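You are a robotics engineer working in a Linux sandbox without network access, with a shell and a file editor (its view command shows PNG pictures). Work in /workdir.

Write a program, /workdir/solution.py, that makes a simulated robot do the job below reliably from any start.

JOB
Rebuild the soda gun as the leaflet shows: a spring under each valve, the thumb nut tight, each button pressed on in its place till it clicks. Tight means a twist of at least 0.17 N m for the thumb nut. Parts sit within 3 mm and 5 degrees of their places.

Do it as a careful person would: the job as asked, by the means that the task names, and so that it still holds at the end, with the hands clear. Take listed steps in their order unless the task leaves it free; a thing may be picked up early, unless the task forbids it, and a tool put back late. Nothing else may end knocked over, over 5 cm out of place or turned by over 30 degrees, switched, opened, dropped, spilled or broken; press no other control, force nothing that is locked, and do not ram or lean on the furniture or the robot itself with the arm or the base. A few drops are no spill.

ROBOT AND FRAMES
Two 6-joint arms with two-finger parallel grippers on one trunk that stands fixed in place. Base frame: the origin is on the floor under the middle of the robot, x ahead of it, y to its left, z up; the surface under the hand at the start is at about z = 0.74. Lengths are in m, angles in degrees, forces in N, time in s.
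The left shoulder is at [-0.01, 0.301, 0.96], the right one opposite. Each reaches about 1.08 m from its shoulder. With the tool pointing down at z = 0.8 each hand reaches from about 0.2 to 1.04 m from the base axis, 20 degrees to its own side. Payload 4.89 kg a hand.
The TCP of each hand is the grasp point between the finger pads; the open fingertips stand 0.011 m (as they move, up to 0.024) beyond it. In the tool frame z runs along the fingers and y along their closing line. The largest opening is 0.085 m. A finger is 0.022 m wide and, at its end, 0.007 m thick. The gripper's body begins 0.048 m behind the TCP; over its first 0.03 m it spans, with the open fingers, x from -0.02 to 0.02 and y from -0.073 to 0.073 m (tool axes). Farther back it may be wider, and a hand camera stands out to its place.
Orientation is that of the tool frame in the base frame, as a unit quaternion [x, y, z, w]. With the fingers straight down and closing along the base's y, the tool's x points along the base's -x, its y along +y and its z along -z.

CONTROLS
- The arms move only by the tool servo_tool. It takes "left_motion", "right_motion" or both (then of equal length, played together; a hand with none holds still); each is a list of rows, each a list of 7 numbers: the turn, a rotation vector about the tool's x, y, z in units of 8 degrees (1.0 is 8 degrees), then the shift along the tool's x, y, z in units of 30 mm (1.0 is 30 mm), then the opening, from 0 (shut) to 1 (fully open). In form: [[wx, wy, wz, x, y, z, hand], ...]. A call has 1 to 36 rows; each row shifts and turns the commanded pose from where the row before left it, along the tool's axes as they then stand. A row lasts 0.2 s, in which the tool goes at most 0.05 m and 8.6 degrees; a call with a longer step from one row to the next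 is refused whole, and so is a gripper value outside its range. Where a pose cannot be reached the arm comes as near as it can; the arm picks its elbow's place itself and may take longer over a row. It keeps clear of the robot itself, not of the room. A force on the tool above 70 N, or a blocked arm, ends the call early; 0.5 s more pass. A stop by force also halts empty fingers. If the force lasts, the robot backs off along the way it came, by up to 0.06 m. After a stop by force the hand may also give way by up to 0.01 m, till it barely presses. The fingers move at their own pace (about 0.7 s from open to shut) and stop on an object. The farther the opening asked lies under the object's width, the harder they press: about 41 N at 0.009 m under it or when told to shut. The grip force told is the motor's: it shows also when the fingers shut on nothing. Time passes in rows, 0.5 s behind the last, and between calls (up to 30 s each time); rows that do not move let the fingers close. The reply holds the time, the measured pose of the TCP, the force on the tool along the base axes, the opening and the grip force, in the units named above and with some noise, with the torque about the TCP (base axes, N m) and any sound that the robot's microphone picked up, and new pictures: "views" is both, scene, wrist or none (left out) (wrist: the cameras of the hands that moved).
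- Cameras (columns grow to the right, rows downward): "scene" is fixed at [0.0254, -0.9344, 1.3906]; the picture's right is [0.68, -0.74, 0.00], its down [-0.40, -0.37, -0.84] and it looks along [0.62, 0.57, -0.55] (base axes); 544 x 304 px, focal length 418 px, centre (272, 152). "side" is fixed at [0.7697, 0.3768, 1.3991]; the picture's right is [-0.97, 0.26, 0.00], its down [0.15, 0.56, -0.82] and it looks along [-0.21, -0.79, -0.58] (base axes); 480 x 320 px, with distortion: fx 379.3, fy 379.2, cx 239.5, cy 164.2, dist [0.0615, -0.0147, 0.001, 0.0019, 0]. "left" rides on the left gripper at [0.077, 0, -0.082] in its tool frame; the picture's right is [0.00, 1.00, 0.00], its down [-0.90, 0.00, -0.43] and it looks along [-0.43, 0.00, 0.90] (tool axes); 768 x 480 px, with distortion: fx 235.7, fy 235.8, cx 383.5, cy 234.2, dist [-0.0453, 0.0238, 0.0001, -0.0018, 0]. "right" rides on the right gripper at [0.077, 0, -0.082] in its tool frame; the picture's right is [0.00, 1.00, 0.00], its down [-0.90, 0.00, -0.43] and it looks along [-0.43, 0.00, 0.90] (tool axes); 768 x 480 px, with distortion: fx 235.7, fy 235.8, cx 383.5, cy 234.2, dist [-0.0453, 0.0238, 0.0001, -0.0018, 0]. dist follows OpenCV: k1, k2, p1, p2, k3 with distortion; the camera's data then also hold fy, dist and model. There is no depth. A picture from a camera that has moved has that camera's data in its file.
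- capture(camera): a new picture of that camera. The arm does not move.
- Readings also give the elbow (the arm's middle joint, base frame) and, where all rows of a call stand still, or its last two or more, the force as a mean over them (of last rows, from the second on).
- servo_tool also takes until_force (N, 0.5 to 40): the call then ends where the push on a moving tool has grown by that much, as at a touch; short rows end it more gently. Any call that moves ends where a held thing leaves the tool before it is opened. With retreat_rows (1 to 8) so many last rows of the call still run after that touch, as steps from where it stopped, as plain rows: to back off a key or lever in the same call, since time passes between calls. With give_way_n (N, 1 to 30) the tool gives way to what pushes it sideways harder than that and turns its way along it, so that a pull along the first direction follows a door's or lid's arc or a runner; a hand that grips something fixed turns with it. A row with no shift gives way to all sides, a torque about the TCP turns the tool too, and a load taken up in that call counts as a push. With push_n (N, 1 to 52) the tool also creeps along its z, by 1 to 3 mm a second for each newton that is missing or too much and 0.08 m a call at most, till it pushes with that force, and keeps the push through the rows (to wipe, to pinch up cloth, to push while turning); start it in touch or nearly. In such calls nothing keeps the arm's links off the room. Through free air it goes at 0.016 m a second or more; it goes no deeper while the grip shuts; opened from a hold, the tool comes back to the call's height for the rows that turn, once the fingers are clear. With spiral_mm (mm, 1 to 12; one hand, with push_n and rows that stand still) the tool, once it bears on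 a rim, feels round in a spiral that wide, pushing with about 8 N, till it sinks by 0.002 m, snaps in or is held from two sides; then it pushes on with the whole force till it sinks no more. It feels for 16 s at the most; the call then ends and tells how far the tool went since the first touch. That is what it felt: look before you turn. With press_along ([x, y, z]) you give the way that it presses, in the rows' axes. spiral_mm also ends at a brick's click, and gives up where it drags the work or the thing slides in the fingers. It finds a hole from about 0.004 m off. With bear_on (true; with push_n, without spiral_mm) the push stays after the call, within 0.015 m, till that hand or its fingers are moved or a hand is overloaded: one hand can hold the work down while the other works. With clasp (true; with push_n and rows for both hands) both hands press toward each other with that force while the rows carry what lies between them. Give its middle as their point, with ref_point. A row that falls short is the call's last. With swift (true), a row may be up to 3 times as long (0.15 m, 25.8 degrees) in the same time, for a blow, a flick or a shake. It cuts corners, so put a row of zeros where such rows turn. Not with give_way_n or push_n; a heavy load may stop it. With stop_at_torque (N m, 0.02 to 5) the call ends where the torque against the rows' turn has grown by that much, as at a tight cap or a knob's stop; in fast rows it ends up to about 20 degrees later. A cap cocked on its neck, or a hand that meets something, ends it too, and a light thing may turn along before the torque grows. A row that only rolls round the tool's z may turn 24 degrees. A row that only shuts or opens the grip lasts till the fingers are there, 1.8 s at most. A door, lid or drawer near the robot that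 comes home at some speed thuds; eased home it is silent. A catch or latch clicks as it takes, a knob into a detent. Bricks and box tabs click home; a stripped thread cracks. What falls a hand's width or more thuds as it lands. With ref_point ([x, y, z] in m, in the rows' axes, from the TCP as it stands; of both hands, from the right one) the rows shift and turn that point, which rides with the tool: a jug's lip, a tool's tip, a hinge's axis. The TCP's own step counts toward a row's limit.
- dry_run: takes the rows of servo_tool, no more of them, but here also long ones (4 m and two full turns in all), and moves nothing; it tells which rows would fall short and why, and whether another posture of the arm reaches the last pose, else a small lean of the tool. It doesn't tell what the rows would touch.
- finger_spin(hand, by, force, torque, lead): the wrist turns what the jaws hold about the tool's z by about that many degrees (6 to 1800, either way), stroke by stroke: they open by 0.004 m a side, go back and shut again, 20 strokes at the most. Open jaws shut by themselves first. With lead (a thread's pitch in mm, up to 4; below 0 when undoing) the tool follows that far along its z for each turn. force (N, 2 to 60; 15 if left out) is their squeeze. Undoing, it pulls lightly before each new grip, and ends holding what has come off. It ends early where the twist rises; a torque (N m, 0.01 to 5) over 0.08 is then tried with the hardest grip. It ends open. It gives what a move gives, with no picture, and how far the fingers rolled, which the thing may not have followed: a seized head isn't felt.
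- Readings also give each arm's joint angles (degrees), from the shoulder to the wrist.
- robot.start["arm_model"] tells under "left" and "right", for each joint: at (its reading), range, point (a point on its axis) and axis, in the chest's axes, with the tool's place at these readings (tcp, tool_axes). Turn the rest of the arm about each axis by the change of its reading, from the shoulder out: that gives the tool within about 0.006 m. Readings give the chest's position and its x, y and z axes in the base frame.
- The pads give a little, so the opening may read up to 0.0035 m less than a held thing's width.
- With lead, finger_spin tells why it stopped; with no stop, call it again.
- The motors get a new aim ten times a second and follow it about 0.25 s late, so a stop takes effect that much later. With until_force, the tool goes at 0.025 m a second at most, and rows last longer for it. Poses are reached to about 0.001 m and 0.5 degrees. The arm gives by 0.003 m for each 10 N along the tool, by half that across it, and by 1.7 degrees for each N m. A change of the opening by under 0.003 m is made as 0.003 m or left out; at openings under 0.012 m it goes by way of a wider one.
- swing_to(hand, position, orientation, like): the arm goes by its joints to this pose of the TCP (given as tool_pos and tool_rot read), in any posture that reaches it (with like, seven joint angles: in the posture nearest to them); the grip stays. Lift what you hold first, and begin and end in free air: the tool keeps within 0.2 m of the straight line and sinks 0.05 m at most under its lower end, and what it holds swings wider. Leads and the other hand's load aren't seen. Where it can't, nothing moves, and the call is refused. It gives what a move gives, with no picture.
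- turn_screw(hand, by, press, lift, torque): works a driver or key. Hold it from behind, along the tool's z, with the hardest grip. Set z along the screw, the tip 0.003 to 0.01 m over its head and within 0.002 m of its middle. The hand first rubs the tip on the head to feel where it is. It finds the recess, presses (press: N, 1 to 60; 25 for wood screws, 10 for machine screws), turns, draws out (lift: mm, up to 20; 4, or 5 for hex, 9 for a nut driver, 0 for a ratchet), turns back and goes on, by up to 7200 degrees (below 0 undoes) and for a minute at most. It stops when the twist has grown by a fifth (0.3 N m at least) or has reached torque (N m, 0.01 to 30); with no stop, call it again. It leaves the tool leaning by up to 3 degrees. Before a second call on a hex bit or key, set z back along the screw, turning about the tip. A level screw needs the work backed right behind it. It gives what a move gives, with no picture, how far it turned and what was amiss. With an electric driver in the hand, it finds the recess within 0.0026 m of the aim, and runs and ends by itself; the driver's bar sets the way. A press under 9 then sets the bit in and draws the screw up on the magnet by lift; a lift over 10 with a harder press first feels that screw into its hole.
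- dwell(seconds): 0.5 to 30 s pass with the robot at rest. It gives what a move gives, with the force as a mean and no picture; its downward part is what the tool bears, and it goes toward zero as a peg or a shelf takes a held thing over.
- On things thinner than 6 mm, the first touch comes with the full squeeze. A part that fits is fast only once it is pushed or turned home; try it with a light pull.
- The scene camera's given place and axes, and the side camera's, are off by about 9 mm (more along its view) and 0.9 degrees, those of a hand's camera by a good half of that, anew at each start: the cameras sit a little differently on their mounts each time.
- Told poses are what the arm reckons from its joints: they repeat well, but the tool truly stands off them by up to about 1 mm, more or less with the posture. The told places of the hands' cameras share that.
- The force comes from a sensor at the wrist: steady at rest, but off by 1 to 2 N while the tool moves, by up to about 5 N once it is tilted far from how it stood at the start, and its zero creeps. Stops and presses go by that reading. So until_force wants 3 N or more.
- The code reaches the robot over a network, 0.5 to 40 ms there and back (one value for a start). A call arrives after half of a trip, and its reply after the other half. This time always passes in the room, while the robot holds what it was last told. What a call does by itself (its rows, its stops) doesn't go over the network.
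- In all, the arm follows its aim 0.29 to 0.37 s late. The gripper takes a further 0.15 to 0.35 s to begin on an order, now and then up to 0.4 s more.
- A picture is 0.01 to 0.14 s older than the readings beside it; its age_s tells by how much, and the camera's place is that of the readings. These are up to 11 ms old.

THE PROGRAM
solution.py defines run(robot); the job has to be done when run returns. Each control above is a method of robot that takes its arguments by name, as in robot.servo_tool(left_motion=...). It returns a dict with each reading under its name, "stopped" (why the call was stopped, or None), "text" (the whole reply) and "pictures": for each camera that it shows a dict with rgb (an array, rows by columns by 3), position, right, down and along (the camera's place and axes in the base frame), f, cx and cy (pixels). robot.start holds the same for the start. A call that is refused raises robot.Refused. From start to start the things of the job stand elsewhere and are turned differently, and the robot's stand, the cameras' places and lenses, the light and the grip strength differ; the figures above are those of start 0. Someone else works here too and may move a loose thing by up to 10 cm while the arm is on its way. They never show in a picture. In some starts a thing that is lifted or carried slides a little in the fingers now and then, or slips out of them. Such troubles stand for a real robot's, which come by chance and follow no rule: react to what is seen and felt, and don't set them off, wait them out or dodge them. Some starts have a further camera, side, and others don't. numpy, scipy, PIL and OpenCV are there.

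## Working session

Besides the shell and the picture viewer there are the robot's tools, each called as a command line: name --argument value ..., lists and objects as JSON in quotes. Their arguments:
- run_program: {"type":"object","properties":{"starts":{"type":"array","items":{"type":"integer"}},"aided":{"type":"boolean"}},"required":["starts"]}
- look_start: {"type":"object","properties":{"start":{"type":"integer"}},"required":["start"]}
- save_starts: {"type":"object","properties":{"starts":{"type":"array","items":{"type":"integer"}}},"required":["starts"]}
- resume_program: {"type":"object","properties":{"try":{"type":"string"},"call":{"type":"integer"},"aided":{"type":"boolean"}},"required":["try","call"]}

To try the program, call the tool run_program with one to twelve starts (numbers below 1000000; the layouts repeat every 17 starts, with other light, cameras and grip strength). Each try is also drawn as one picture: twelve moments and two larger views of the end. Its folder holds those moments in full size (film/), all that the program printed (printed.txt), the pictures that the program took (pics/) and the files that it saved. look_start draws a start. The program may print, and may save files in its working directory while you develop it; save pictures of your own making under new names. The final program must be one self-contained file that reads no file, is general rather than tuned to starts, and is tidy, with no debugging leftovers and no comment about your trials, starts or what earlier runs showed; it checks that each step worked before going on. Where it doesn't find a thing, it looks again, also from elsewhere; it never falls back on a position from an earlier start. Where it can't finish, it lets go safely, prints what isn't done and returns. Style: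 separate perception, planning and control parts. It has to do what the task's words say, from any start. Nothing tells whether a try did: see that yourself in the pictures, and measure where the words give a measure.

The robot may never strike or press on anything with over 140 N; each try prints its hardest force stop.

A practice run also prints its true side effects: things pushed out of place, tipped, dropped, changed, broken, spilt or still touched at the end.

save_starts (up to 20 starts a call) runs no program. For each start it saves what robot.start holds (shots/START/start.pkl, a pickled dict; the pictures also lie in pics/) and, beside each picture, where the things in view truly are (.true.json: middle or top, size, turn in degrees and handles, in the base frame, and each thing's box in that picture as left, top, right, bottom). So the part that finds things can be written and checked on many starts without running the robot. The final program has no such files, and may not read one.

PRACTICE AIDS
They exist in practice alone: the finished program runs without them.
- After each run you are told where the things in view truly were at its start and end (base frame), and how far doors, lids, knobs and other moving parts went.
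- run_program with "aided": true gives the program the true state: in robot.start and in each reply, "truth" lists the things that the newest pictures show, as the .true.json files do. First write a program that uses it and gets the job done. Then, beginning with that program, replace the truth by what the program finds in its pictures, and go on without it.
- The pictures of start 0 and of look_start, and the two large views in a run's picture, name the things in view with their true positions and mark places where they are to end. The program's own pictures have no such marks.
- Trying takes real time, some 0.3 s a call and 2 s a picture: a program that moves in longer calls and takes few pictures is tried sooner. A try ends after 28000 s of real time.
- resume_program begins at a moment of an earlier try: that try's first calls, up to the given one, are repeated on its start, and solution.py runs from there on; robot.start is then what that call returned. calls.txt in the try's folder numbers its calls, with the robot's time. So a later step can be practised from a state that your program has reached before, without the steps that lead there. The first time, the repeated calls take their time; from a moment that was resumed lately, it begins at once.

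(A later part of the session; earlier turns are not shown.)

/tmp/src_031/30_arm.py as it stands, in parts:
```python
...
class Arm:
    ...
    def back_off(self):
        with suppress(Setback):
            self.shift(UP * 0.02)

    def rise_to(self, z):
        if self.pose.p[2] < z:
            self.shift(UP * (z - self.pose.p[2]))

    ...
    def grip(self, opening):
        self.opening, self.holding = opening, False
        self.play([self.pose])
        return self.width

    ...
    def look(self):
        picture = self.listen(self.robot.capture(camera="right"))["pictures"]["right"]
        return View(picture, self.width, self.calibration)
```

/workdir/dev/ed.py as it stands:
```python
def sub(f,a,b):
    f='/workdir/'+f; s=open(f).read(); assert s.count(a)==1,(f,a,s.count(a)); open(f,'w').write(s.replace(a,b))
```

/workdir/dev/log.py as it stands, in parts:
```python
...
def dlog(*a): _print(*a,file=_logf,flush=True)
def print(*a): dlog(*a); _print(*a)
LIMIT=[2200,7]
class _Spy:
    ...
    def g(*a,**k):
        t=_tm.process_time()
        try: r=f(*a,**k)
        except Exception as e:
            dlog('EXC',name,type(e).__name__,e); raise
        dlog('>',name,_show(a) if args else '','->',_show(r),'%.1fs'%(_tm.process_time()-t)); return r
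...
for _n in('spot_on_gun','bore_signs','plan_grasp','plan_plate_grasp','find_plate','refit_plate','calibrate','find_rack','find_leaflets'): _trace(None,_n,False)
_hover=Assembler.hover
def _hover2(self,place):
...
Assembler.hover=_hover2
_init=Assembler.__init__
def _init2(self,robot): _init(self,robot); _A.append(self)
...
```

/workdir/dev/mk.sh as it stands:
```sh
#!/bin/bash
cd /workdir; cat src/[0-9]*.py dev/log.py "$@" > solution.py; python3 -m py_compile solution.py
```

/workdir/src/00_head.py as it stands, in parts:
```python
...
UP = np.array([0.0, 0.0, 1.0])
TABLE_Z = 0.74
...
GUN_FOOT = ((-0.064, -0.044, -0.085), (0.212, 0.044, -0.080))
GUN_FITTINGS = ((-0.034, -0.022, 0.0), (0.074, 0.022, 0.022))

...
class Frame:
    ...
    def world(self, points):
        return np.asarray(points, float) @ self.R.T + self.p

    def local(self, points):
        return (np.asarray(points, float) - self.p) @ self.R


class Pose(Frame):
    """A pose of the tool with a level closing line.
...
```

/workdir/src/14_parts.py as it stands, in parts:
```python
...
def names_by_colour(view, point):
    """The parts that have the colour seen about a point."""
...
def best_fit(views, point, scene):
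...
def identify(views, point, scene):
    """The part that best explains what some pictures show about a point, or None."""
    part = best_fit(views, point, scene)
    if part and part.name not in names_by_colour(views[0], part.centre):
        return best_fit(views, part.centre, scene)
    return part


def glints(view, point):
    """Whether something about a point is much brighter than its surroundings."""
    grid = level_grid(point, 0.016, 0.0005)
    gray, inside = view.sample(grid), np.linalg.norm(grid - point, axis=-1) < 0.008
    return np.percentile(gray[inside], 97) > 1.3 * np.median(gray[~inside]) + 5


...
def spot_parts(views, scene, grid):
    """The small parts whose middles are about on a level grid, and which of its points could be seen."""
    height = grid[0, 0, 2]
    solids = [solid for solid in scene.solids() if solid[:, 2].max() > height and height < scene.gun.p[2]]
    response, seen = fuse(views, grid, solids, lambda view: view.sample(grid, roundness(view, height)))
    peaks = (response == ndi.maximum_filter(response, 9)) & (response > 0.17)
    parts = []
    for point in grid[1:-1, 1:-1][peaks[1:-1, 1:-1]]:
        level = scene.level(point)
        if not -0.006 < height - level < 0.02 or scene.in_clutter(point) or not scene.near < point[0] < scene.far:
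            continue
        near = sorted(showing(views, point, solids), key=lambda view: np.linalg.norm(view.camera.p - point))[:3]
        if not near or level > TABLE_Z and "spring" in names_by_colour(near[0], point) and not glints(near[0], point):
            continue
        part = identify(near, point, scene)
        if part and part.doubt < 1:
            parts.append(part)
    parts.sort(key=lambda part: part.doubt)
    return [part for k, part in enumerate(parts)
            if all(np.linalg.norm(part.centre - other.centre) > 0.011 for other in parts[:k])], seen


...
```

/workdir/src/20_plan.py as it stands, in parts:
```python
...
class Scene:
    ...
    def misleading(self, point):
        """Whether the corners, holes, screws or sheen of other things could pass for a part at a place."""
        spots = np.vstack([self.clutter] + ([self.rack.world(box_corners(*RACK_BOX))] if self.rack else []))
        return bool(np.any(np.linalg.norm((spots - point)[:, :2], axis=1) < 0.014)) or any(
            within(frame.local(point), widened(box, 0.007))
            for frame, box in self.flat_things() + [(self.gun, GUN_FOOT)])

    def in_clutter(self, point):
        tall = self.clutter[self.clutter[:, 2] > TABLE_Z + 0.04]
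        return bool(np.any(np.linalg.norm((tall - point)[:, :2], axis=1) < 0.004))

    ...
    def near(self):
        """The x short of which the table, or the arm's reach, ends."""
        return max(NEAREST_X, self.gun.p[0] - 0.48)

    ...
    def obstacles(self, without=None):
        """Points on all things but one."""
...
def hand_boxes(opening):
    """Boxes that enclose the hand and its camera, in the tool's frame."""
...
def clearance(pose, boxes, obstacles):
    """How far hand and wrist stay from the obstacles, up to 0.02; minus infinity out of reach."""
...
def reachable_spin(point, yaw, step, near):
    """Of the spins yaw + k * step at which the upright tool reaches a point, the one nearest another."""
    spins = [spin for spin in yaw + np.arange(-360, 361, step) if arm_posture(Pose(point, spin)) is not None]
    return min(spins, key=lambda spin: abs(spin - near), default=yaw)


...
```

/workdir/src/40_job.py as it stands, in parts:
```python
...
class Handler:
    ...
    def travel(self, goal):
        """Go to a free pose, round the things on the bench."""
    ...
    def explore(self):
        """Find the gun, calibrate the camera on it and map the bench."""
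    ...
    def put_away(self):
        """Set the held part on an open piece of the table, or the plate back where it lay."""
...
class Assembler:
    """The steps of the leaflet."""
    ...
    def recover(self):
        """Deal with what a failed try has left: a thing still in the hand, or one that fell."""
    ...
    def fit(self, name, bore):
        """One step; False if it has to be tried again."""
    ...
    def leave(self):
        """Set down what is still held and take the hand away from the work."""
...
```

```bash
cd /workdir && python3 - <<'E'
exec(open('dev/ed.py').read())
sub('src/00_head.py','''GUN_FITTINGS =''','''FOOT_SCREWS = np.array([[x, y, -0.074] for x in (-0.054, 0.202) for y in (-0.034, 0.034)])
GUN_FITTINGS =''')
sub('src/14_parts.py','''        if not near or level > TABLE_Z and "spring" in names_by_colour(near[0], point) and not glints(near[0], point):
            continue
''','''        if not near or (level > TABLE_Z and "spring" in names_by_colour(near[0], point)
                        and not any(glints(view, point) for view in near)):
            continue
''')
sub('src/14_parts.py','''        return best_fit(views, part.centre, scene)
    return part
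''','''        part = best_fit(views, part.centre, scene)
    return None if part and part.name in ("spring", "white") and scene.at_screw(part.centre) else part
''')
sub('src/20_plan.py','''    def in_clutter(self, point):''','''    def at_screw(self, point):
        return np.linalg.norm(self.gun.local(point) - FOOT_SCREWS, axis=1).min() < 0.008

    def in_clutter(self, point):''')
sub('src/20_plan.py','holes, screws or sheen','holes or sheen')
E
sed -i 's/Pool(4)/Pool(2)/' dev/z2.py; OMP_NUM_THREADS=1 timeout 575 python3 dev/z2.py 031
```

```text
031_start5100 0024 clutter 1617 1617 near 1133 1133 parts 25 24
     - spring [-0.054 -0.042 -0.074] lying 0.55 doubt 0.20 misl
031_start5100 0224 clutter 970 970 near 221 221 parts 12 11
     - spring [-0.058 -0.035 -0.074] lying 0.56 doubt 0.11 misl
     - spring [ 0.205  0.036 -0.074] lying 0.49 doubt 0.58 misl
     - white [-0.256 -0.21  -0.077] lying 0.54 doubt 0.61 misl
     + nut [-0.269 -0.205 -0.077]  0.57 doubt 0.96 misl
     + white [ 0.198  0.004 -0.072] lying 0.46 doubt 0.99 misl
031_start5100 0407 clutter 1939 1939 near 991 991 parts 9 9
     - spring [ 0.207  0.036 -0.074] lying 0.60 doubt -0.12 misl
     - spring [ 0.204 -0.039 -0.072]  0.58 doubt -0.03 misl
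     + white [-0.011  0.037 -0.073]  0.50 doubt 0.78 misl
     + white [ 0.109  0.043 -0.073]  0.47 doubt 0.95 misl
031_start5102 0024 clutter 1343 1343 near 1011 1011 parts 25 26
     + white [-0.062  0.033 -0.078]  0.49 doubt 0.86 misl
031_start5102 0152 clutter 774 774 near 219 219 parts 21 19
     - spring [ 0.205  0.036 -0.074] lying 0.52 doubt 0.35 misl
     - spring [-0.33  -0.187 -0.077]  0.51 doubt 0.45 misl
     - white [-0.256 -0.21  -0.077] lying 0.56 doubt 0.50 misl
     - spring [-0.058  0.023 -0.074] lying 0.46 doubt 0.74 
     + spring [ 0.205 -0.014 -0.072]  0.56 doubt 0.12 misl
     + spool [-0.324 -0.2   -0.071]  0.50 doubt 0.97 misl
031_start5102 0209 clutter 1935 1935 near 1132 1132 parts 24 23
     - spring [ 0.207  0.035 -0.074] lying 0.61 doubt -0.17 misl
     - spring [-0.048 -0.035 -0.074] lying 0.57 doubt 0.07 misl
     - yellow [-0.39  -0.189 -0.078]  0.61 doubt 0.95 misl
     + white [-0.39  -0.19  -0.078]  0.61 doubt 0.27 misl
     + white [-0.015  0.031 -0.073]  0.48 doubt 0.88 misl
031_start5104 0024 clutter 1654 1654 near 1110 1110 parts 27 26
     - spring [-0.052 -0.042 -0.074] lying 0.55 doubt 0.21 misl
031_start5104 0339 clutter 1446 1446 near 760 760 parts 13 10
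     - white [-0.057 -0.029 -0.073]  0.64 doubt 0.11 misl
     - white [-0.256 -0.21  -0.077] lying 0.56 doubt 0.48 misl
     - white [-0.328 -0.189 -0.078]  0.54 doubt 0.59 misl
     - white [-0.05   0.037 -0.072] lying 0.51 doubt 0.77 misl
     + white [ 0.203 -0.024 -0.072] lying 0.47 doubt 0.97 misl
031_start5104 0457 clutter 2018 2018 near 1129 1129 parts 11 12
     - spring [-0.054  0.037 -0.072]  0.49 doubt 0.53 misl
     + white [ 0.135  0.016 -0.072] lying 0.68 doubt -0.11 misl
     + white [ 0.207 -0.019 -0.072] lying 0.49 doubt 0.84 misl
031_start5106 0024 clutter 1526 1526 near 1130 1130 parts 24 26
     - white [-0.048 -0.056 -0.078]  0.85 doubt -0.96 
     + yellow [-0.049 -0.055 -0.078]  0.85 doubt -0.54 
     + spring [-0.059  0.026 -0.074] lying 0.51 doubt 0.44 misl
     + white [ 0.218  0.005 -0.078]  0.54 doubt 0.58 misl
031_start5106 0307 clutter 2106 2106 near 1142 1142 parts 14 13
     - spring [-0.055 -0.034 -0.072]  0.55 doubt 0.20 misl
     - spring [ 0.204  0.036 -0.072]  0.51 doubt 0.44 misl
     - spring [-0.051  0.033 -0.072]  0.46 doubt 0.77 misl
     + white [ 0.193  0.004 -0.072] lying 0.54 doubt 0.59 misl
     + white [-0.025  0.037 -0.072] lying 0.49 doubt 0.87 misl
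031_start5107 0024 clutter 1552 1552 near 1122 1122 parts 24 25
     + white [ 0.203 -0.019 -0.077] lying 0.58 doubt 0.38 misl
031_start5107 0101 clutter 1678 1678 near 769 769 parts 19 17
     - spring [ 0.204  0.036 -0.074] lying 0.54 doubt 0.24 misl
     - white [-0.256 -0.21  -0.077] lying 0.55 doubt 0.53 misl
031_start5109 0024 clutter 1431 1431 near 1000 1000 parts 24 24
031_start5109 0308 clutter 1517 1517 near 644 644 parts 10 7
     - white [-0.058 -0.029 -0.073]  0.62 doubt 0.19 misl
     - spring [ 0.203  0.037 -0.074] lying 0.50 doubt 0.51 misl
     - white [-0.056  0.038 -0.073]  0.48 doubt 0.92 misl
031_start5110 0024 clutter 1658 1658 near 1100 1100 parts 23 23
031_start5110 0212 clutter 1393 1393 near 556 556 parts 15 13
     - spring [ 0.204  0.036 -0.074] lying 0.50 doubt 0.48 misl
     - white [-0.256 -0.21  -0.077] lying 0.55 doubt 0.57 misl
031_start5111 0024 clutter 1604 1604 near 1080 1080 parts 25 27
     + spring [-0.064  0.034 -0.074] lying 0.50 doubt 0.49 misl
     + white [ 0.201  0.003 -0.073]  0.55 doubt 0.57 misl
031_start5112 0024 clutter 1387 1387 near 1072 1072 parts 28 29
     - spring [-0.335  0.168 -0.077]  0.47 doubt 0.69 
     + spool [-0.348  0.176 -0.079] lying 0.59 doubt 0.28 
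     + white [ 0.22  -0.003 -0.072] lying 0.52 doubt 0.71 
031_start5114 0024 clutter 1435 1435 near 1018 1018 parts 25 26
     + white [ 0.203 -0.024 -0.072] lying 0.59 doubt 0.37 misl
031_start5115 0024 clutter 1467 1467 near 1116 1116 parts 26 27
     - spring [-0.054 -0.043 -0.074] lying 0.58 doubt -0.00 misl
     + spring [-0.063  0.035 -0.074] lying 0.51 doubt 0.44 misl
     + white [ 0.218  0.005 -0.078]  0.55 doubt 0.53 misl
031_start5116 0024 clutter 1540 1540 near 1134 1134 parts 25 26
     + spring [-0.059  0.026 -0.074] lying 0.46 doubt 0.74 misl
```

```bash
cd /workdir && python3 - <<'E'
s=open('dev/log.py').read()
a=s.index('_hover=Assembler.hover'); b=s.index('_init=Assembler.__init__')
open('dev/log.py','w').write(s[:a]+s[b:])
E
cat > dev/x8.py <<'E'
def _run(robot):
    global MOST_SURVEYS
    MOST_SURVEYS=99; LIMIT[:]=[1750,12]
    rng=np.random.default_rng(int(np.asarray(robot.start['pictures']['right']['rgb']).sum()))
    A=Assembler(robot); H=A.hands; arm=A.arm; H.explore(); sc=H.scene; g=sc.gun; A.todo=[('plate',None)]
    free=list(rng.permutation(['red','orange','green','blue','yellow','nut']))
    def anyname(): return str(rng.choice(['spring','spool',free.pop()]))
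    trials=[(str(rng.choice(['spring','spool'])),'plate'),(anyname(),'handle'),(anyname(),'foot')]
    trials=[trials[k] for k in rng.permutation(3)]+[('plate','fit')]
    late=[(str(free.pop()),'rest'),('white',str(rng.choice(['head','handle','rest'])))]
    trials+=[late[k] for k in rng.permutation(2)]
    def fetch(name):
        for _ in range(4):
            try:
                A.recover(); H.fetch(name); return True
            except Setback: arm.back_off()
            except Unfinished as e: dlog('UNF',e); return False
    for name,where in trials:
        if robot.last['clock']>1150: break
        if name=='plate':
            for _ in range(3):
                try:
                    A.recover()
                    if A.fit('plate',None): break
                except Setback: arm.back_off()
            continue
        if where=='plate' and not sc.plate or not fetch(name): continue
        u=rng.uniform
        if where=='handle': P=g.world([u(0.10,0.18),u(-0.006,0.006),u(0.008,0.025)])
        if where=='head': P=g.world([u(-0.035,0.04),u(-0.015,0.015),u(0.02,0.03)])
        if where=='foot': P=g.world([u(0.085,0.14),rng.choice([-1,1])*u(0.029,0.035),0.012])
        if where=='plate': P=sc.plate.world([u(-0.025,0.055),u(-0.012,0.012),u(0.01,0.04)])
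        if where=='rest': P=sc.rest.world([u(-0.005,0.035),u(-0.006,0.006),u(0.0,0.03)])
        try:
            for dz in (0,0.02,0.04,0.06,0.08):
                pose=Pose(P+UP*(dz+0.025),reachable_spin(P+UP*0.03,g.yaw,90,arm.pose.spin))
                if clearance(pose,hand_boxes(0.04),sc.obstacles())>0.005: break
            H.travel(pose); arm.grip(H.grasp.width+0.01)
        except Setback: arm.back_off(); continue
        t0=robot.last['clock']; s0=H.surveys; keep=list(H.troubles)
        H.troubles+=[p.centre for p in sc.parts if p.name==name and p.doubt<0.6 and not sc.misleading(p.centre)]*5
        arm.rise_to(arm.pose.p[2]+0.02); arm.look()
        near=[(t['name'],g.local(t['centre']).round(3),t['centre']) for t in robot.truth or [] if name in t['name'] and np.linalg.norm((np.array(t['centre'])-P)[:2])<0.08]
        dlog('DROP',name,where,'#%d'%robot.n,g.local(P),near)
        ok=fetch(name); H.troubles=keep
        print('TRIAL',name,where,ok,'t%.0f surveys %d'%(robot.last['clock']-t0,H.surveys-s0))
        if ok:
            try: H.put_away()
            except Setback: arm.back_off()
    A.leave()
E
dev/mk.sh dev/x8.py
```

```text
(no output)
```

run_program --starts '[1020,1021,1023,1024,1025,1026,1027,1028,1030,1032,1033,1035]' --aided true

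```text
start 1020: the program ran to its end; ended at 1066 s after 486 calls; force stops 0; side effects: none; picture: runs/033_start1020/film.png
truly, at the start (base frame, m): valve spring middle [0.536, -0.489, 0.748], turned -18.0 degrees; valve spool middle [0.441, -0.15, 0.754], turned -104.0 degrees; valve spring middle [0.614, -0.198, 0.748], turned -177.0 degrees; valve spool middle [0.629, -0.163, 0.754], turned 110.0 degrees; valve spring middle [0.561, -0.626, 0.748], turned 109.0 degrees; valve spool middle [0.582, -0.085, 0.754], turned -86.0 degrees; valve spring middle [0.717, -0.53, 0.748], turned -118.0 degrees; valve spool middle [0.739, -0.176, 0.754], turned -38.0 degrees; valve spring middle [0.484, -0.487, 0.748], turned -38.0 degrees; valve spool middle [0.704, -0.178, 0.746], turned 178.0 degrees; valve spring middle [0.756, -0.531, 0.748], turned 31.0 degrees; valve spool middle [0.615, -0.126, 0.754], turned 86.0 degrees; button plate middle [0.719, -0.11, 0.756], turned 5.0 degrees; thumb nut middle [0.764, -0.657, 0.748], turned 96.0 degrees; white push button middle [0.398, -0.498, 0.747], turned -150.0 degrees; yellow push button middle [0.569, -0.452, 0.747], turned 4.0 degrees
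truly, at the end (base frame, m): valve spring middle [0.536, -0.489, 0.748], turned -18.0 degrees; valve spool middle [0.47, -0.589, 0.754], turned -108.0 degrees; valve spring middle [0.614, -0.198, 0.748], turned -177.0 degrees; valve spool middle [0.49, -0.689, 0.754], turned 92.0 degrees; valve spring middle [0.561, -0.626, 0.748], turned 109.0 degrees; valve spool middle [0.65, -0.67, 0.754], turned -83.0 degrees; valve spring middle [0.717, -0.53, 0.748], turned -118.0 degrees; valve spool middle [0.763, -0.164, 0.746], turned 121.0 degrees; valve spring middle [0.484, -0.487, 0.748], turned -38.0 degrees; valve spool middle [0.715, -0.158, 0.746], turned -155.0 degrees; valve spring middle [0.756, -0.531, 0.748], turned 31.0 degrees; valve spool middle [0.615, -0.126, 0.754], turned 86.0 degrees; button plate middle [0.711, -0.175, 0.752], turned -4.0 degrees; thumb nut middle [0.764, -0.657, 0.748], turned 96.0 degrees; white push button middle [0.43, -0.09, 0.747], turned -151.0 degrees; yellow push button middle [0.569, -0.452, 0.747], turned 4.0 degrees
TRIAL spool plate True t125 surveys 1
TRIAL spool handle True t56 surveys 0
TRIAL spool foot True t212 surveys 1
TRIAL blue rest False t188 surveys 3
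TRIAL white handle True t54 surveys 0

start 1021: the program ran to its end; ended at 834 s after 379 calls; force stops 0; side effects: none; picture: runs/033_start1021/film.png
truly, at the start (base frame, m): valve spring middle [0.616, -0.325, 0.748], turned -36.0 degrees; valve spool middle [0.661, -0.132, 0.746], turned 2.0 degrees; valve spring middle [0.635, -0.464, 0.748], turned -28.0 degrees; valve spool middle [0.584, -0.39, 0.754], turned 82.0 degrees; valve spring middle [0.542, 0.0, 0.748], turned 131.0 degrees; valve spool middle [0.465, -0.365, 0.754], turned 30.0 degrees; valve spring middle [0.424, -0.296, 0.748], turned -11.0 degrees; valve spool middle [0.607, -0.259, 0.754], turned 53.0 degrees; valve spring middle [0.621, -0.165, 0.748], turned 83.0 degrees; valve spool middle [0.557, -0.033, 0.754], turned -25.0 degrees; valve spring middle [0.63, -0.131, 0.748], turned 76.0 degrees; valve spool middle [0.703, -0.489, 0.754], turned 106.0 degrees; button plate middle [0.69, -0.065, 0.756], turned 0.0 degrees; thumb nut middle [0.342, -0.318, 0.748], turned -65.0 degrees; white push button middle [0.427, -0.224, 0.747], turned -171.0 degrees; yellow push button middle [0.605, -0.039, 0.747], turned 165.0 degrees
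truly, at the end (base frame, m): valve spring middle [0.451, -0.58, 0.748], turned 40.0 degrees; valve spool middle [0.661, -0.132, 0.746], turned 2.0 degrees; valve spring middle [0.635, -0.464, 0.748], turned -28.0 degrees; valve spool middle [0.584, -0.39, 0.754], turned 82.0 degrees; valve spring middle [0.542, 0.0, 0.748], turned 131.0 degrees; valve spool middle [0.57, -0.638, 0.754], turned -119.0 degrees; valve spring middle [0.671, -0.598, 0.748], turned -26.0 degrees; valve spool middle [0.607, -0.259, 0.754], turned 53.0 degrees; valve spring middle [0.621, -0.165, 0.748], turned 83.0 degrees; valve spool middle [0.557, -0.033, 0.754], turned -25.0 degrees; valve spring middle [0.63, -0.131, 0.748], turned 76.0 degrees; valve spool middle [0.703, -0.489, 0.754], turned 106.0 degrees; button plate middle [0.69, -0.234, 0.828], turned -90.0 degrees; thumb nut middle [0.342, -0.318, 0.748], turned -65.0 degrees; white push button middle [0.53, -0.54, 0.747], turned -172.0 degrees; yellow push button middle [0.605, -0.039, 0.747], turned 165.0 degrees
TRIAL spring plate True t135 surveys 1
TRIAL spring handle True t53 surveys 0
TRIAL spool foot True t214 surveys 1
TRIAL green rest True t118 surveys 1
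TRIAL white head True t55 surveys 0

start 1023: the program ran to its end; ended at 1038 s after 442 calls; force stops 0; side effects: none; picture: runs/033_start1023/film.png
truly, at the start (base frame, m): valve spring middle [0.574, -0.05, 0.748], turned -26.0 degrees; valve spool middle [0.767, -0.406, 0.754], turned -161.0 degrees; valve spring middle [0.788, -0.344, 0.748], turned 113.0 degrees; valve spool middle [0.481, -0.059, 0.754], turned 46.0 degrees; valve spring middle [0.655, -0.069, 0.748], turned 14.0 degrees; valve spool middle [0.602, -0.318, 0.754], turned -68.0 degrees; valve spring middle [0.439, -0.294, 0.748], turned -68.0 degrees; valve spool middle [0.723, -0.543, 0.754], turned 27.0 degrees; valve spring middle [0.407, -0.208, 0.748], turned -64.0 degrees; valve spool middle [0.396, -0.259, 0.754], turned 138.0 degrees; valve spring middle [0.569, -0.46, 0.748], turned -74.0 degrees; valve spool middle [0.776, -0.22, 0.754], turned 112.0 degrees; button plate middle [0.698, -0.151, 0.756], turned 7.0 degrees; thumb nut middle [0.759, -0.451, 0.748], turned 54.0 degrees; white push button middle [0.513, -0.426, 0.747], turned 53.0 degrees; yellow push button middle [0.459, -0.405, 0.747], turned -6.0 degrees
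truly, at the end (base frame, m): valve spring middle [0.574, -0.05, 0.748], turned -26.0 degrees; valve spool middle [0.767, -0.406, 0.754], turned -161.0 degrees; valve spring middle [0.788, -0.344, 0.748], turned 113.0 degrees; valve spool middle [0.481, -0.059, 0.754], turned 46.0 degrees; valve spring middle [0.655, -0.069, 0.748], turned 14.0 degrees; valve spool middle [0.602, -0.318, 0.754], turned -68.0 degrees; valve spring middle [0.439, -0.294, 0.748], turned -68.0 degrees; valve spool middle [0.723, -0.543, 0.754], turned 27.0 degrees; valve spring middle [0.407, -0.208, 0.748], turned -64.0 degrees; valve spool middle [0.68, -0.392, 0.752], turned -119.0 degrees; valve spring middle [0.569, -0.46, 0.748], turned -74.0 degrees; valve spool middle [0.776, -0.22, 0.754], turned 112.0 degrees; button plate middle [0.698, -0.151, 0.756], turned 7.0 degrees; thumb nut middle [0.759, -0.451, 0.748], turned 54.0 degrees; white push button middle [0.513, -0.426, 0.747], turned 53.0 degrees; yellow push button middle [0.459, -0.405, 0.747], turned -6.0 degrees
TRIAL spool foot False t933 surveys 12
w + 90 * self.trouble_at(part))]
             ~~~~~~~~~~~~^^^^^^^^^^^^^^^^^^^^^^^^^^^^^^^^^^^^^^^^^^^^^^^^^^^^^^^^^
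  File "solution.py", line 1475, in look_at
    self.travel(pose)
    ~~~~~~~~~~~^^^^^^
  File "solution.py", line 1469, in travel
    self.arm.follow(route)
    ~~~~~~~~~~~~~~~^^^^^^^
  File "solution.py", line 1394, in follow
    if not self.play(poses + [goal]):
           ~~~~~~~~~^^^^^^^^^^^^^^^^
  File "solution.py", line 1374, in play
    self.reading = self.listen(self.robot.servo_tool(right_motion=rows, **options))
                               ~~~~~~~~~~~~~~~~~~~~~^^^^^^^^^^^^^^^^^^^^^^^^^^^^^^
  File "solution.py", line 1980, in call
    if s.last['clock']>LIMIT[0] or _A and _A[0].hands.surveys>LIMIT[1]: raise RuntimeError('dev limit')
                                                                        ^^^^^^^^^^^^^^^^^^^^^^^^^^^^^^^
RuntimeError: dev limit

start 1024: the program ran to its end; ended at 1098 s after 477 calls; force stops 0; side effects: none; picture: runs/033_start1024/film.png
truly, at the start (base frame, m): valve spring middle [0.687, -0.061, 0.748], turned 116.0 degrees; valve spool middle [0.532, -0.155, 0.754], turned 58.0 degrees; valve spring middle [0.842, -0.219, 0.748], turned -158.0 degrees; valve spool middle [0.797, -0.426, 0.754], turned -71.0 degrees; valve spring middle [0.666, 0.043, 0.748], turned -112.0 degrees; valve spool middle [0.444, -0.063, 0.754], turned 175.0 degrees; valve spool middle [0.585, -0.295, 0.762], turned 108.0 degrees; valve spring middle [0.505, -0.416, 0.748], turned 157.0 degrees; valve spool middle [0.846, -0.109, 0.754], turned 4.0 degrees; valve spring middle [0.539, 0.01, 0.748], turned 20.0 degrees; valve spool middle [0.842, -0.344, 0.754], turned 105.0 degrees; button plate middle [0.772, -0.009, 0.756], turned -4.0 degrees; thumb nut middle [0.575, -0.461, 0.748], turned 40.0 degrees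; white push button middle [0.839, -0.296, 0.747], turned 20.0 degrees; yellow push button middle [0.429, -0.157, 0.747], turned 175.0 degrees; red push button middle [0.622, -0.401, 0.747], turned -150.0 degrees
truly, at the end (base frame, m): valve spring middle [0.687, -0.061, 0.748], turned 116.0 degrees; valve spool middle [0.532, -0.155, 0.754], turned 58.0 degrees; valve spool middle [0.797, -0.426, 0.754], turned -71.0 degrees; valve spring middle [0.666, 0.043, 0.748], turned -112.0 degrees; valve spool middle [0.46, -0.049, 0.754], turned 139.0 degrees; valve spool middle [0.585, -0.295, 0.762], turned 108.0 degrees; valve spring middle [0.48, -0.349, 0.748], turned 170.0 degrees; valve spool middle [0.846, -0.109, 0.754], turned 4.0 degrees; valve spring middle [0.539, 0.01, 0.748], turned 20.0 degrees; valve spool middle [0.842, -0.344, 0.754], turned 105.0 degrees; button plate middle [0.74, -0.184, 0.828], turned -90.0 degrees; thumb nut middle [0.575, -0.461, 0.748], turned 40.0 degrees; white push button middle [0.72, -0.569, 0.747], turned -112.0 degrees; yellow push button middle [0.429, -0.157, 0.747], turned 175.0 degrees; red push button middle [0.68, -0.469, 0.747], turned 180.0 degrees; blue push button middle [0.433, -0.257, 0.747], turned -97.0 degrees
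TRIAL spring handle True t60 surveys 0
TRIAL spool foot True t228 surveys 1
TRIAL spring plate True t137 surveys 1
TRIAL red rest True t113 surveys 1
TRIAL white rest True t276 surveys 1

start 1025: the program ran to its end; ended at 935 s after 431 calls; force stops 0; side effects: none; picture: runs/033_start1025/film.png
truly, at the start (base frame, m): valve spring middle [0.715, -0.115, 0.748], turned 137.0 degrees; valve spool middle [0.5, -0.267, 0.754], turned -75.0 degrees; valve spring middle [0.495, -0.169, 0.748], turned -39.0 degrees; valve spool middle [0.795, -0.491, 0.754], turned -174.0 degrees; valve spring middle [0.659, -0.036, 0.748], turned -133.0 degrees; valve spool middle [0.706, -0.386, 0.754], turned -110.0 degrees; valve spring middle [0.669, -0.481, 0.748], turned 97.0 degrees; valve spool middle [0.88, -0.185, 0.754], turned 175.0 degrees; valve spring middle [0.695, -0.422, 0.748], turned 59.0 degrees; valve spool middle [0.583, -0.374, 0.754], turned -104.0 degrees; valve spring middle [0.565, -0.136, 0.748], turned 131.0 degrees; valve spool middle [0.544, -0.503, 0.754], turned -51.0 degrees; button plate middle [0.835, -0.105, 0.756], turned -9.0 degrees; thumb nut middle [0.839, -0.526, 0.748], turned -138.0 degrees; white push button middle [0.881, -0.421, 0.747], turned -108.0 degrees; yellow push button middle [0.862, -0.263, 0.747], turned -24.0 degrees
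truly, at the end (base frame, m): valve spring middle [0.715, -0.115, 0.748], turned 137.0 degrees; valve spool middle [0.49, -0.22, 0.754], turned -89.0 degrees; valve spring middle [0.8, -0.221, 0.837], turned 166.0 degrees; valve spool middle [0.795, -0.491, 0.754], turned -174.0 degrees; valve spring middle [0.659, -0.036, 0.748], turned -133.0 degrees; valve spool middle [0.706, -0.386, 0.754], turned -110.0 degrees; valve spring middle [0.669, -0.481, 0.748], turned 97.0 degrees; valve spool middle [0.88, -0.185, 0.754], turned 175.0 degrees; valve spring middle [0.695, -0.422, 0.748], turned 59.0 degrees; valve spool middle [0.583, -0.374, 0.754], turned -104.0 degrees; valve spring middle [0.565, -0.136, 0.748], turned 131.0 degrees; valve spool middle [0.544, -0.503, 0.754], turned -51.0 degrees; button plate middle [0.79, -0.234, 0.828], turned -90.0 degrees; thumb nut middle [0.509, -0.039, 0.748], turned -135.0 degrees; white push button middle [0.49, -0.321, 0.747], turned -84.0 degrees; yellow push button middle [0.862, -0.263, 0.747], turned -24.0 degrees
TRIAL spring plate False t192 surveys 3
TRIAL spool handle True t55 surveys 0
TRIAL spool foot True t238 surveys 2
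TRIAL white handle True t60 surveys 0
TRIAL nut rest True t108 surveys 1

start 1026: the program ran to its end; ended at 1384 s after 572 calls; force stops 0; side effects: none; picture: runs/033_start1026/film.png
truly, at the start (base frame, m): valve spring middle [0.626, -0.167, 0.748], turned 143.0 degrees; valve spool middle [0.967, -0.053, 0.754], turned 2.0 degrees; valve spring middle [0.903, -0.137, 0.748], turned 38.0 degrees; valve spool middle [1.038, -0.045, 0.754], turned -31.0 degrees; valve spring middle [0.735, -0.034, 0.748], turned 88.0 degrees; valve spool middle [0.932, -0.302, 0.754], turned 32.0 degrees; valve spring middle [0.922, -0.047, 0.748], turned -48.0 degrees; valve spool middle [0.769, -0.014, 0.754], turned 51.0 degrees; valve spring middle [0.738, -0.237, 0.756], turned -43.0 degrees; valve spool middle [0.644, -0.379, 0.754], turned 68.0 degrees; valve spring middle [0.673, -0.423, 0.748], turned 112.0 degrees; valve spool middle [0.846, -0.592, 0.754], turned -45.0 degrees; button plate middle [0.836, -0.079, 0.756], turned 5.0 degrees; thumb nut middle [0.578, -0.443, 0.748], turned -136.0 degrees; white push button middle [0.764, -0.372, 0.747], turned -22.0 degrees; yellow push button middle [0.786, -0.17, 0.747], turned -15.0 degrees
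truly, at the end (base frame, m): valve spring middle [0.626, -0.167, 0.748], turned 143.0 degrees; valve spool middle [0.58, -0.259, 0.754], turned 4.0 degrees; valve spring middle [0.903, -0.137, 0.748], turned 38.0 degrees; valve spool middle [0.58, -0.059, 0.754], turned -32.0 degrees; valve spring middle [0.735, -0.034, 0.748], turned 88.0 degrees; valve spool middle [0.932, -0.302, 0.754], turned 32.0 degrees; valve spring middle [0.922, -0.047, 0.748], turned -48.0 degrees; valve spool middle [0.769, -0.014, 0.754], turned 51.0 degrees; valve spring middle [0.738, -0.237, 0.756], turned -43.0 degrees; valve spool middle [0.644, -0.379, 0.754], turned 68.0 degrees; valve spring middle [0.673, -0.423, 0.748], turned 112.0 degrees; valve spool middle [0.846, -0.592, 0.754], turned -45.0 degrees; button plate middle [0.836, -0.079, 0.756], turned 5.0 degrees; thumb nut middle [0.578, -0.443, 0.748], turned -136.0 degrees; white push button middle [0.764, -0.372, 0.747], turned -22.0 degrees; yellow push button middle [0.786, -0.17, 0.747], turned -15.0 degrees
TRIAL spool handle True t57 surveys 0
TRIAL spool plate True t138 surveys 1
021, in g
    try: r=f(*a,**k)
           ~^^^^^^^^
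  File "solution.py", line 1536, in survey
    self.arm.follow([within_reach(Pose([*self.arm.pose.p[:2], TABLE_Z + 0.175], self.arm.pose.spin))])
    ~~~~~~~~~~~~~~~^^^^^^^^^^^^^^^^^^^^^^^^^^^^^^^^^^^^^^^^^^^^^^^^^^^^^^^^^^^^^^^^^^^^^^^^^^^^^^^^^^^
  File "solution.py", line 1394, in follow
    if not self.play(poses + [goal]):
           ~~~~~~~~~^^^^^^^^^^^^^^^^
  File "solution.py", line 1374, in play
    self.reading = self.listen(self.robot.servo_tool(right_motion=rows, **options))
                               ~~~~~~~~~~~~~~~~~~~~~^^^^^^^^^^^^^^^^^^^^^^^^^^^^^^
  File "solution.py", line 1980, in call
    if s.last['clock']>LIMIT[0] or _A and _A[0].hands.surveys>LIMIT[1]: raise RuntimeError('dev limit')
                                                                        ^^^^^^^^^^^^^^^^^^^^^^^^^^^^^^^
RuntimeError: dev limit

start 1027: the program ran to its end; ended at 1753 s after 727 calls; force stops 0; side effects: none; picture: runs/033_start1027/film.png
truly, at the start (base frame, m): valve spring middle [0.766, -0.297, 0.748], turned 84.0 degrees; valve spool middle [0.899, -0.14, 0.754], turned -63.0 degrees; valve spring middle [0.929, -0.28, 0.748], turned 40.0 degrees; valve spool middle [0.761, -0.115, 0.754], turned -75.0 degrees; valve spring middle [0.909, -0.237, 0.748], turned -110.0 degrees; valve spool middle [0.623, -0.483, 0.754], turned 143.0 degrees; valve spring middle [0.593, -0.085, 0.748], turned 125.0 degrees; valve spool middle [0.73, -0.012, 0.754], turned 84.0 degrees; valve spring middle [0.914, -0.196, 0.748], turned -2.0 degrees; valve spool middle [0.801, -0.655, 0.754], turned -13.0 degrees; valve spring middle [0.694, -0.49, 0.748], turned 176.0 degrees; valve spool middle [0.646, -0.568, 0.754], turned 7.0 degrees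; button plate middle [0.866, -0.052, 0.756], turned -24.0 degrees; thumb nut middle [0.819, -0.537, 0.748], turned 60.0 degrees; white push button middle [0.581, -0.12, 0.747], turned 39.0 degrees; yellow push button middle [0.925, -0.434, 0.747], turned -161.0 degrees
truly, at the end (base frame, m): valve spring middle [0.766, -0.297, 0.748], turned 84.0 degrees; valve spool middle [0.899, -0.14, 0.754], turned -63.0 degrees; valve spring middle [0.929, -0.28, 0.748], turned 40.0 degrees; valve spool middle [0.761, -0.115, 0.754], turned -75.0 degrees; valve spring middle [0.909, -0.237, 0.748], turned -110.0 degrees; valve spool middle [0.539, -0.219, 0.754], turned 141.0 degrees; valve spring middle [0.593, -0.085, 0.748], turned 125.0 degrees; valve spool middle [0.73, -0.012, 0.754], turned 84.0 degrees; valve spring middle [0.914, -0.196, 0.748], turned -2.0 degrees; valve spool middle [0.801, -0.655, 0.754], turned -13.0 degrees; valve spring middle [0.539, -0.321, 0.748], turned 179.0 degrees; valve spool middle [0.646, -0.568, 0.754], turned 7.0 degrees; button plate middle [0.84, -0.234, 0.828], turned -90.0 degrees; thumb nut middle [0.819, -0.537, 0.748], turned 60.0 degrees; white push button middle [0.499, -0.119, 0.747], turned -3.0 degrees; yellow push button middle [0.952, -0.383, 0.747], turned -155.0 degrees
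TRIAL spool plate True t138 surveys 1
TRIAL orange foot True t125 surveys 1
TRIAL spring handle True t56 surveys 0
~~~~~~~~~~~~~~^^^^^^^^^^^^^^^^^^^^^^^^^^^^^^^^^^^
  File "solution.py", line 1480, in look_round
    return [self.look_at(point, turn, size, slant=40) for turn in sorted(wrap(spin + np.arange(0, 360, 90)))]
            ~~~~~~~~~~~~^^^^^^^^^^^^^^^^^^^^^^^^^^^^^
  File "solution.py", line 1476, in look_at
    return self.arm.look()
           ~~~~~~~~~~~~~^^
  File "solution.py", line 1993, in _logged
    v=_look(self,*a,**k); r=self.robot
  File "solution.py", line 1440, in look
    picture = self.listen(self.robot.capture(camera="right"))["pictures"]["right"]
                          ~~~~~~~~~~~~~~~~~~^^^^^^^^^^^^^^^^
  File "solution.py", line 1980, in call
    if s.last['clock']>LIMIT[0] or _A and _A[0].hands.surveys>LIMIT[1]: raise RuntimeError('dev limit')
                                                                        ^^^^^^^^^^^^^^^^^^^^^^^^^^^^^^^
RuntimeError: dev limit

start 1028: the program ran to its end; ended at 1291 s after 558 calls; force stops 0; side effects: none; picture: runs/033_start1028/film.png
truly, at the start (base frame, m): valve spring middle [0.714, -0.181, 0.748], turned -105.0 degrees; valve spool middle [0.875, -0.131, 0.754], turned -113.0 degrees; valve spring middle [0.717, -0.078, 0.748], turned -59.0 degrees; valve spool middle [0.895, -0.184, 0.754], turned 72.0 degrees; valve spring middle [0.689, -0.393, 0.748], turned 107.0 degrees; valve spool middle [0.554, -0.143, 0.754], turned 31.0 degrees; valve spring middle [0.622, -0.007, 0.748], turned -44.0 degrees; valve spool middle [0.535, -0.358, 0.754], turned -19.0 degrees; valve spring middle [0.54, -0.315, 0.748], turned 153.0 degrees; valve spool middle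 [0.518, -0.27, 0.754], turned 163.0 degrees; valve spring middle [0.589, 0.014, 0.748], turned 73.0 degrees; valve spool middle [0.647, -0.394, 0.754], turned -146.0 degrees; button plate middle [0.782, -0.01, 0.756], turned 13.0 degrees; thumb nut middle [0.753, -0.534, 0.748], turned -170.0 degrees; white push button middle [0.826, -0.413, 0.747], turned -73.0 degrees; yellow push button middle [0.861, -0.273, 0.747], turned -51.0 degrees
truly, at the end (base frame, m): valve spring middle [0.714, -0.181, 0.748], turned -105.0 degrees; valve spool middle [0.875, -0.131, 0.754], turned -113.0 degrees; valve spring middle [0.717, -0.078, 0.748], turned -59.0 degrees; valve spool middle [0.895, -0.184, 0.754], turned 72.0 degrees; valve spring middle [0.55, -0.429, 0.748], turned 92.0 degrees; valve spool middle [0.554, -0.143, 0.754], turned 31.0 degrees; valve spring middle [0.622, -0.007, 0.748], turned -44.0 degrees; valve spool middle [0.49, -0.069, 0.754], turned -43.0 degrees; valve spring middle [0.54, -0.315, 0.748], turned 153.0 degrees; valve spool middle [0.45, -0.17, 0.754], turned 160.0 degrees; valve spring middle [0.589, 0.014, 0.748], turned 73.0 degrees; valve spool middle [0.647, -0.394, 0.754], turned -146.0 degrees; button plate middle [0.79, -0.183, 0.828], turned -90.0 degrees; thumb nut middle [0.753, -0.534, 0.748], turned -170.0 degrees; white push button middle [0.79, -0.151, 0.838], turned -75.0 degrees; yellow push button middle [0.861, -0.273, 0.747], turned -51.0 degrees
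TRIAL spool foot True t234 surveys 1
TRIAL spool handle True t55 surveys 0
TRIAL spring plate True t130 surveys 1
TRIAL white head False t649 surveys 5

start 1030: the program ran to its end; ended at 1276 s after 546 calls; force stops 0; side effects: none; picture: runs/033_start1030/film.png
truly, at the start (base frame, m): valve spring middle [0.376, -0.291, 0.748], turned -29.0 degrees; valve spool middle [0.775, -0.221, 0.754], turned -87.0 degrees; valve spring middle [0.773, -0.092, 0.748], turned 101.0 degrees; valve spool middle [0.624, -0.381, 0.754], turned 60.0 degrees; valve spring middle [0.511, -0.496, 0.748], turned 113.0 degrees; valve spool middle [0.536, -0.447, 0.754], turned -156.0 degrees; valve spring middle [0.533, -0.054, 0.748], turned -95.0 degrees; valve spool middle [0.781, -0.054, 0.754], turned 52.0 degrees; valve spring middle [0.412, -0.227, 0.748], turned 112.0 degrees; valve spool middle [0.748, -0.252, 0.754], turned 58.0 degrees; valve spring middle [0.456, -0.367, 0.748], turned 31.0 degrees; valve spool middle [0.543, -0.573, 0.754], turned -27.0 degrees; button plate middle [0.683, -0.125, 0.756], turned 29.0 degrees; thumb nut middle [0.78, -0.516, 0.748], turned -31.0 degrees; white push button middle [0.61, -0.637, 0.747], turned 6.0 degrees; yellow push button middle [0.609, -0.27, 0.747], turned 69.0 degrees
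truly, at the end (base frame, m): valve spring middle [0.45, -0.609, 0.748], turned -33.0 degrees; valve spool middle [0.775, -0.221, 0.754], turned -87.0 degrees; valve spring middle [0.773, -0.092, 0.748], turned 101.0 degrees; valve spool middle [0.624, -0.381, 0.754], turned 60.0 degrees; valve spring middle [0.511, -0.496, 0.748], turned 113.0 degrees; valve spool middle [0.687, -0.36, 0.752], turned -87.0 degrees; valve spring middle [0.533, -0.054, 0.748], turned -95.0 degrees; valve spool middle [0.781, -0.054, 0.754], turned 52.0 degrees; valve spring middle [0.412, -0.227, 0.748], turned 112.0 degrees; valve spool middle [0.748, -0.252, 0.754], turned 58.0 degrees; valve spring middle [0.456, -0.367, 0.748], turned 31.0 degrees; valve spool middle [0.543, -0.573, 0.754], turned -27.0 degrees; button plate middle [0.683, -0.125, 0.756], turned 29.0 degrees; thumb nut middle [0.78, -0.516, 0.748], turned -31.0 degrees; white push button middle [0.61, -0.637, 0.747], turned 6.0 degrees; yellow push button middle [0.609, -0.27, 0.747], turned 69.0 degrees
TRIAL spool foot False t723 surveys 9
TRIAL spring plate True t222 surveys 2
TRIAL orange handle True t158 surveys 0

start 1032: the program ran to its end; ended at 1073 s after 494 calls; force stops 0; side effects: none; picture: runs/033_start1032/film.png
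truly, at the start (base frame, m): valve spring middle [0.513, -0.081, 0.748], turned -96.0 degrees; valve spool middle [0.864, -0.11, 0.754], turned 68.0 degrees; valve spring middle [0.554, -0.088, 0.748], turned -109.0 degrees; valve spool middle [0.804, -0.067, 0.754], turned 73.0 degrees; valve spring middle [0.512, -0.395, 0.748], turned 44.0 degrees; valve spool middle [0.711, -0.311, 0.754], turned 40.0 degrees; valve spring middle [0.507, -0.33, 0.748], turned 116.0 degrees; valve spool middle [0.851, -0.247, 0.754], turned 13.0 degrees; valve spring middle [0.67, -0.36, 0.748], turned -102.0 degrees; valve spool middle [0.858, -0.212, 0.754], turned 157.0 degrees; valve spring middle [0.786, -0.417, 0.748], turned -81.0 degrees; valve spool middle [0.737, -0.071, 0.754], turned 38.0 degrees; button plate middle [0.767, -0.009, 0.756], turned 7.0 degrees; thumb nut middle [0.718, -0.429, 0.748], turned 59.0 degrees; white push button middle [0.614, -0.517, 0.747], turned -138.0 degrees; yellow push button middle [0.715, -0.229, 0.747], turned -133.0 degrees
truly, at the end (base frame, m): valve spring middle [0.513, -0.081, 0.748], turned -96.0 degrees; valve spool middle [0.864, -0.11, 0.754], turned 68.0 degrees; valve spring middle [0.554, -0.088, 0.748], turned -109.0 degrees; valve spool middle [0.804, -0.067, 0.754], turned 73.0 degrees; valve spring middle [0.469, -0.169, 0.748], turned 40.0 degrees; valve spool middle [0.55, -0.429, 0.754], turned 70.0 degrees; valve spring middle [0.77, -0.529, 0.748], turned 50.0 degrees; valve spool middle [0.851, -0.247, 0.754], turned 13.0 degrees; valve spring middle [0.67, -0.36, 0.748], turned -102.0 degrees; valve spool middle [0.858, -0.212, 0.754], turned 157.0 degrees; valve spring middle [0.786, -0.417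, 0.748], turned -81.0 degrees; valve spool middle [0.737, -0.071, 0.754], turned 38.0 degrees; button plate middle [0.79, -0.184, 0.828], turned -90.0 degrees; thumb nut middle [0.718, -0.429, 0.748], turned 59.0 degrees; white push button middle [0.63, -0.489, 0.747], turned -148.0 degrees; yellow push button middle [0.715, -0.229, 0.747], turned -133.0 degrees
TRIAL spring handle True t55 surveys 0
TRIAL spool plate True t136 surveys 1
TRIAL spring foot True t205 surveys 1
TRIAL blue rest True t268 surveys 2
TRIAL white rest True t151 surveys 1

start 1033: the program ran to its end; ended at 1086 s after 471 calls; force stops 0; side effects: none; picture: runs/033_start1033/film.png
truly, at the start (base frame, m): valve spring middle [0.619, -0.269, 0.748], turned 104.0 degrees; valve spool middle [0.793, -0.098, 0.754], turned -134.0 degrees; valve spring middle [0.68, -0.584, 0.748], turned -176.0 degrees; valve spool middle [0.97, -0.448, 0.754], turned 100.0 degrees; valve spring middle [0.78, -0.574, 0.748], turned -48.0 degrees; valve spool middle [0.731, -0.513, 0.754], turned -40.0 degrees; valve spring middle [0.811, -0.149, 0.748], turned 9.0 degrees; valve spool middle [0.773, -0.492, 0.754], turned -156.0 degrees; valve spring middle [0.821, -0.485, 0.748], turned -154.0 degrees; valve spool middle [0.764, -0.685, 0.754], turned -52.0 degrees; valve spring middle [0.814, -0.31, 0.748], turned -13.0 degrees; valve spool middle [0.974, -0.396, 0.754], turned -84.0 degrees; button plate middle [0.896, -0.182, 0.756], turned 7.0 degrees; thumb nut middle [0.867, -0.579, 0.748], turned -108.0 degrees; white push button middle [0.972, -0.252, 0.747], turned -150.0 degrees; yellow push button middle [0.969, -0.362, 0.747], turned 134.0 degrees
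truly, at the end (base frame, m): valve spring middle [0.619, -0.269, 0.748], turned 104.0 degrees; valve spool middle [0.793, -0.098, 0.754], turned -134.0 degrees; valve spring middle [0.68, -0.584, 0.748], turned -176.0 degrees; valve spool middle [0.97, -0.448, 0.754], turned 100.0 degrees; valve spring middle [0.735, -0.65, 0.748], turned -54.0 degrees; valve spool middle [0.61, -0.159, 0.754], turned -43.0 degrees; valve spring middle [0.811, -0.149, 0.748], turned 9.0 degrees; valve spool middle [0.852, -0.197, 0.764], turned 82.0 degrees; valve spring middle [0.821, -0.485, 0.748], turned -154.0 degrees; valve spool middle [0.764, -0.685, 0.754], turned -52.0 degrees; valve spring middle [0.814, -0.31, 0.748], turned -13.0 degrees; valve spool middle [0.976, -0.385, 0.754], turned -40.0 degrees; button plate middle [0.896, -0.182, 0.756], turned 4.0 degrees; thumb nut middle [0.867, -0.579, 0.748], turned -108.0 degrees; white push button middle [0.591, -0.54, 0.747], turned -161.0 degrees; yellow push button middle [0.53, -0.22, 0.747], turned 101.0 degrees
TRIAL spool handle True t62 surveys 0
TRIAL spool plate True t128 surveys 1
TRIAL orange foot True t172 surveys 1
TRIAL white handle True t62 surveys 0
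TRIAL yellow rest True t157 surveys 1

start 1035: the program ran to its end; ended at 703 s after 330 calls; force stops 0; side effects: none; picture: runs/033_start1035/film.png
truly, at the start (base frame, m): valve spring middle [0.472, -0.157, 0.748], turned -68.0 degrees; valve spool middle [0.663, -0.173, 0.754], turned -8.0 degrees; valve spring middle [0.836, -0.009, 0.748], turned 127.0 degrees; valve spool middle [0.609, -0.405, 0.754], turned -160.0 degrees; valve spring middle [0.803, -0.307, 0.746], turned 87.0 degrees; valve spool middle [0.546, 0.022, 0.754], turned 44.0 degrees; valve spring middle [0.507, 0.013, 0.748], turned 53.0 degrees; valve spool middle [0.668, -0.353, 0.754], turned -38.0 degrees; valve spring middle [0.819, -0.192, 0.748], turned -96.0 degrees; valve spool middle [0.469, -0.106, 0.754], turned 123.0 degrees; valve spring middle [0.609, 0.003, 0.748], turned -31.0 degrees; valve spool middle [0.49, -0.314, 0.754], turned -83.0 degrees; button plate middle [0.713, -0.024, 0.756], turned -7.0 degrees; thumb nut middle [0.547, -0.381, 0.748], turned -96.0 degrees; white push button middle [0.559, -0.328, 0.747], turned -128.0 degrees; yellow push button middle [0.543, -0.495, 0.747], turned 154.0 degrees
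truly, at the end (base frame, m): valve spring middle [0.514, -0.186, 0.748], turned -70.0 degrees; valve spool middle [0.663, -0.173, 0.754], turned -8.0 degrees; valve spring middle [0.836, -0.009, 0.748], turned 127.0 degrees; valve spool middle [0.609, -0.405, 0.754], turned -160.0 degrees; valve spring middle [0.805, -0.307, 0.746], turned 86.0 degrees; valve spool middle [0.546, 0.022, 0.754], turned 44.0 degrees; valve spring middle [0.68, -0.469, 0.748], turned 67.0 degrees; valve spool middle [0.668, -0.353, 0.754], turned -38.0 degrees; valve spring middle [0.819, -0.192, 0.748], turned -96.0 degrees; valve spool middle [0.44, -0.109, 0.754], turned 119.0 degrees; valve spring middle [0.609, 0.003, 0.748], turned -31.0 degrees; valve spool middle [0.782, -0.308, 0.753], turned -77.0 degrees; button plate middle [0.74, -0.184, 0.828], turned -90.0 degrees; thumb nut middle [0.441, -0.008, 0.748], turned -98.0 degrees; white push button middle [0.501, -0.41, 0.747], turned -129.0 degrees; yellow push button middle [0.543, -0.495, 0.747], turned 154.0 degrees
TRIAL spring handle True t55 surveys 0
TRIAL spool foot True t36 surveys 0
TRIAL spool plate True t133 surveys 1
TRIAL nut rest True t132 surveys 1
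TRIAL white handle True t54 surveys 0
```

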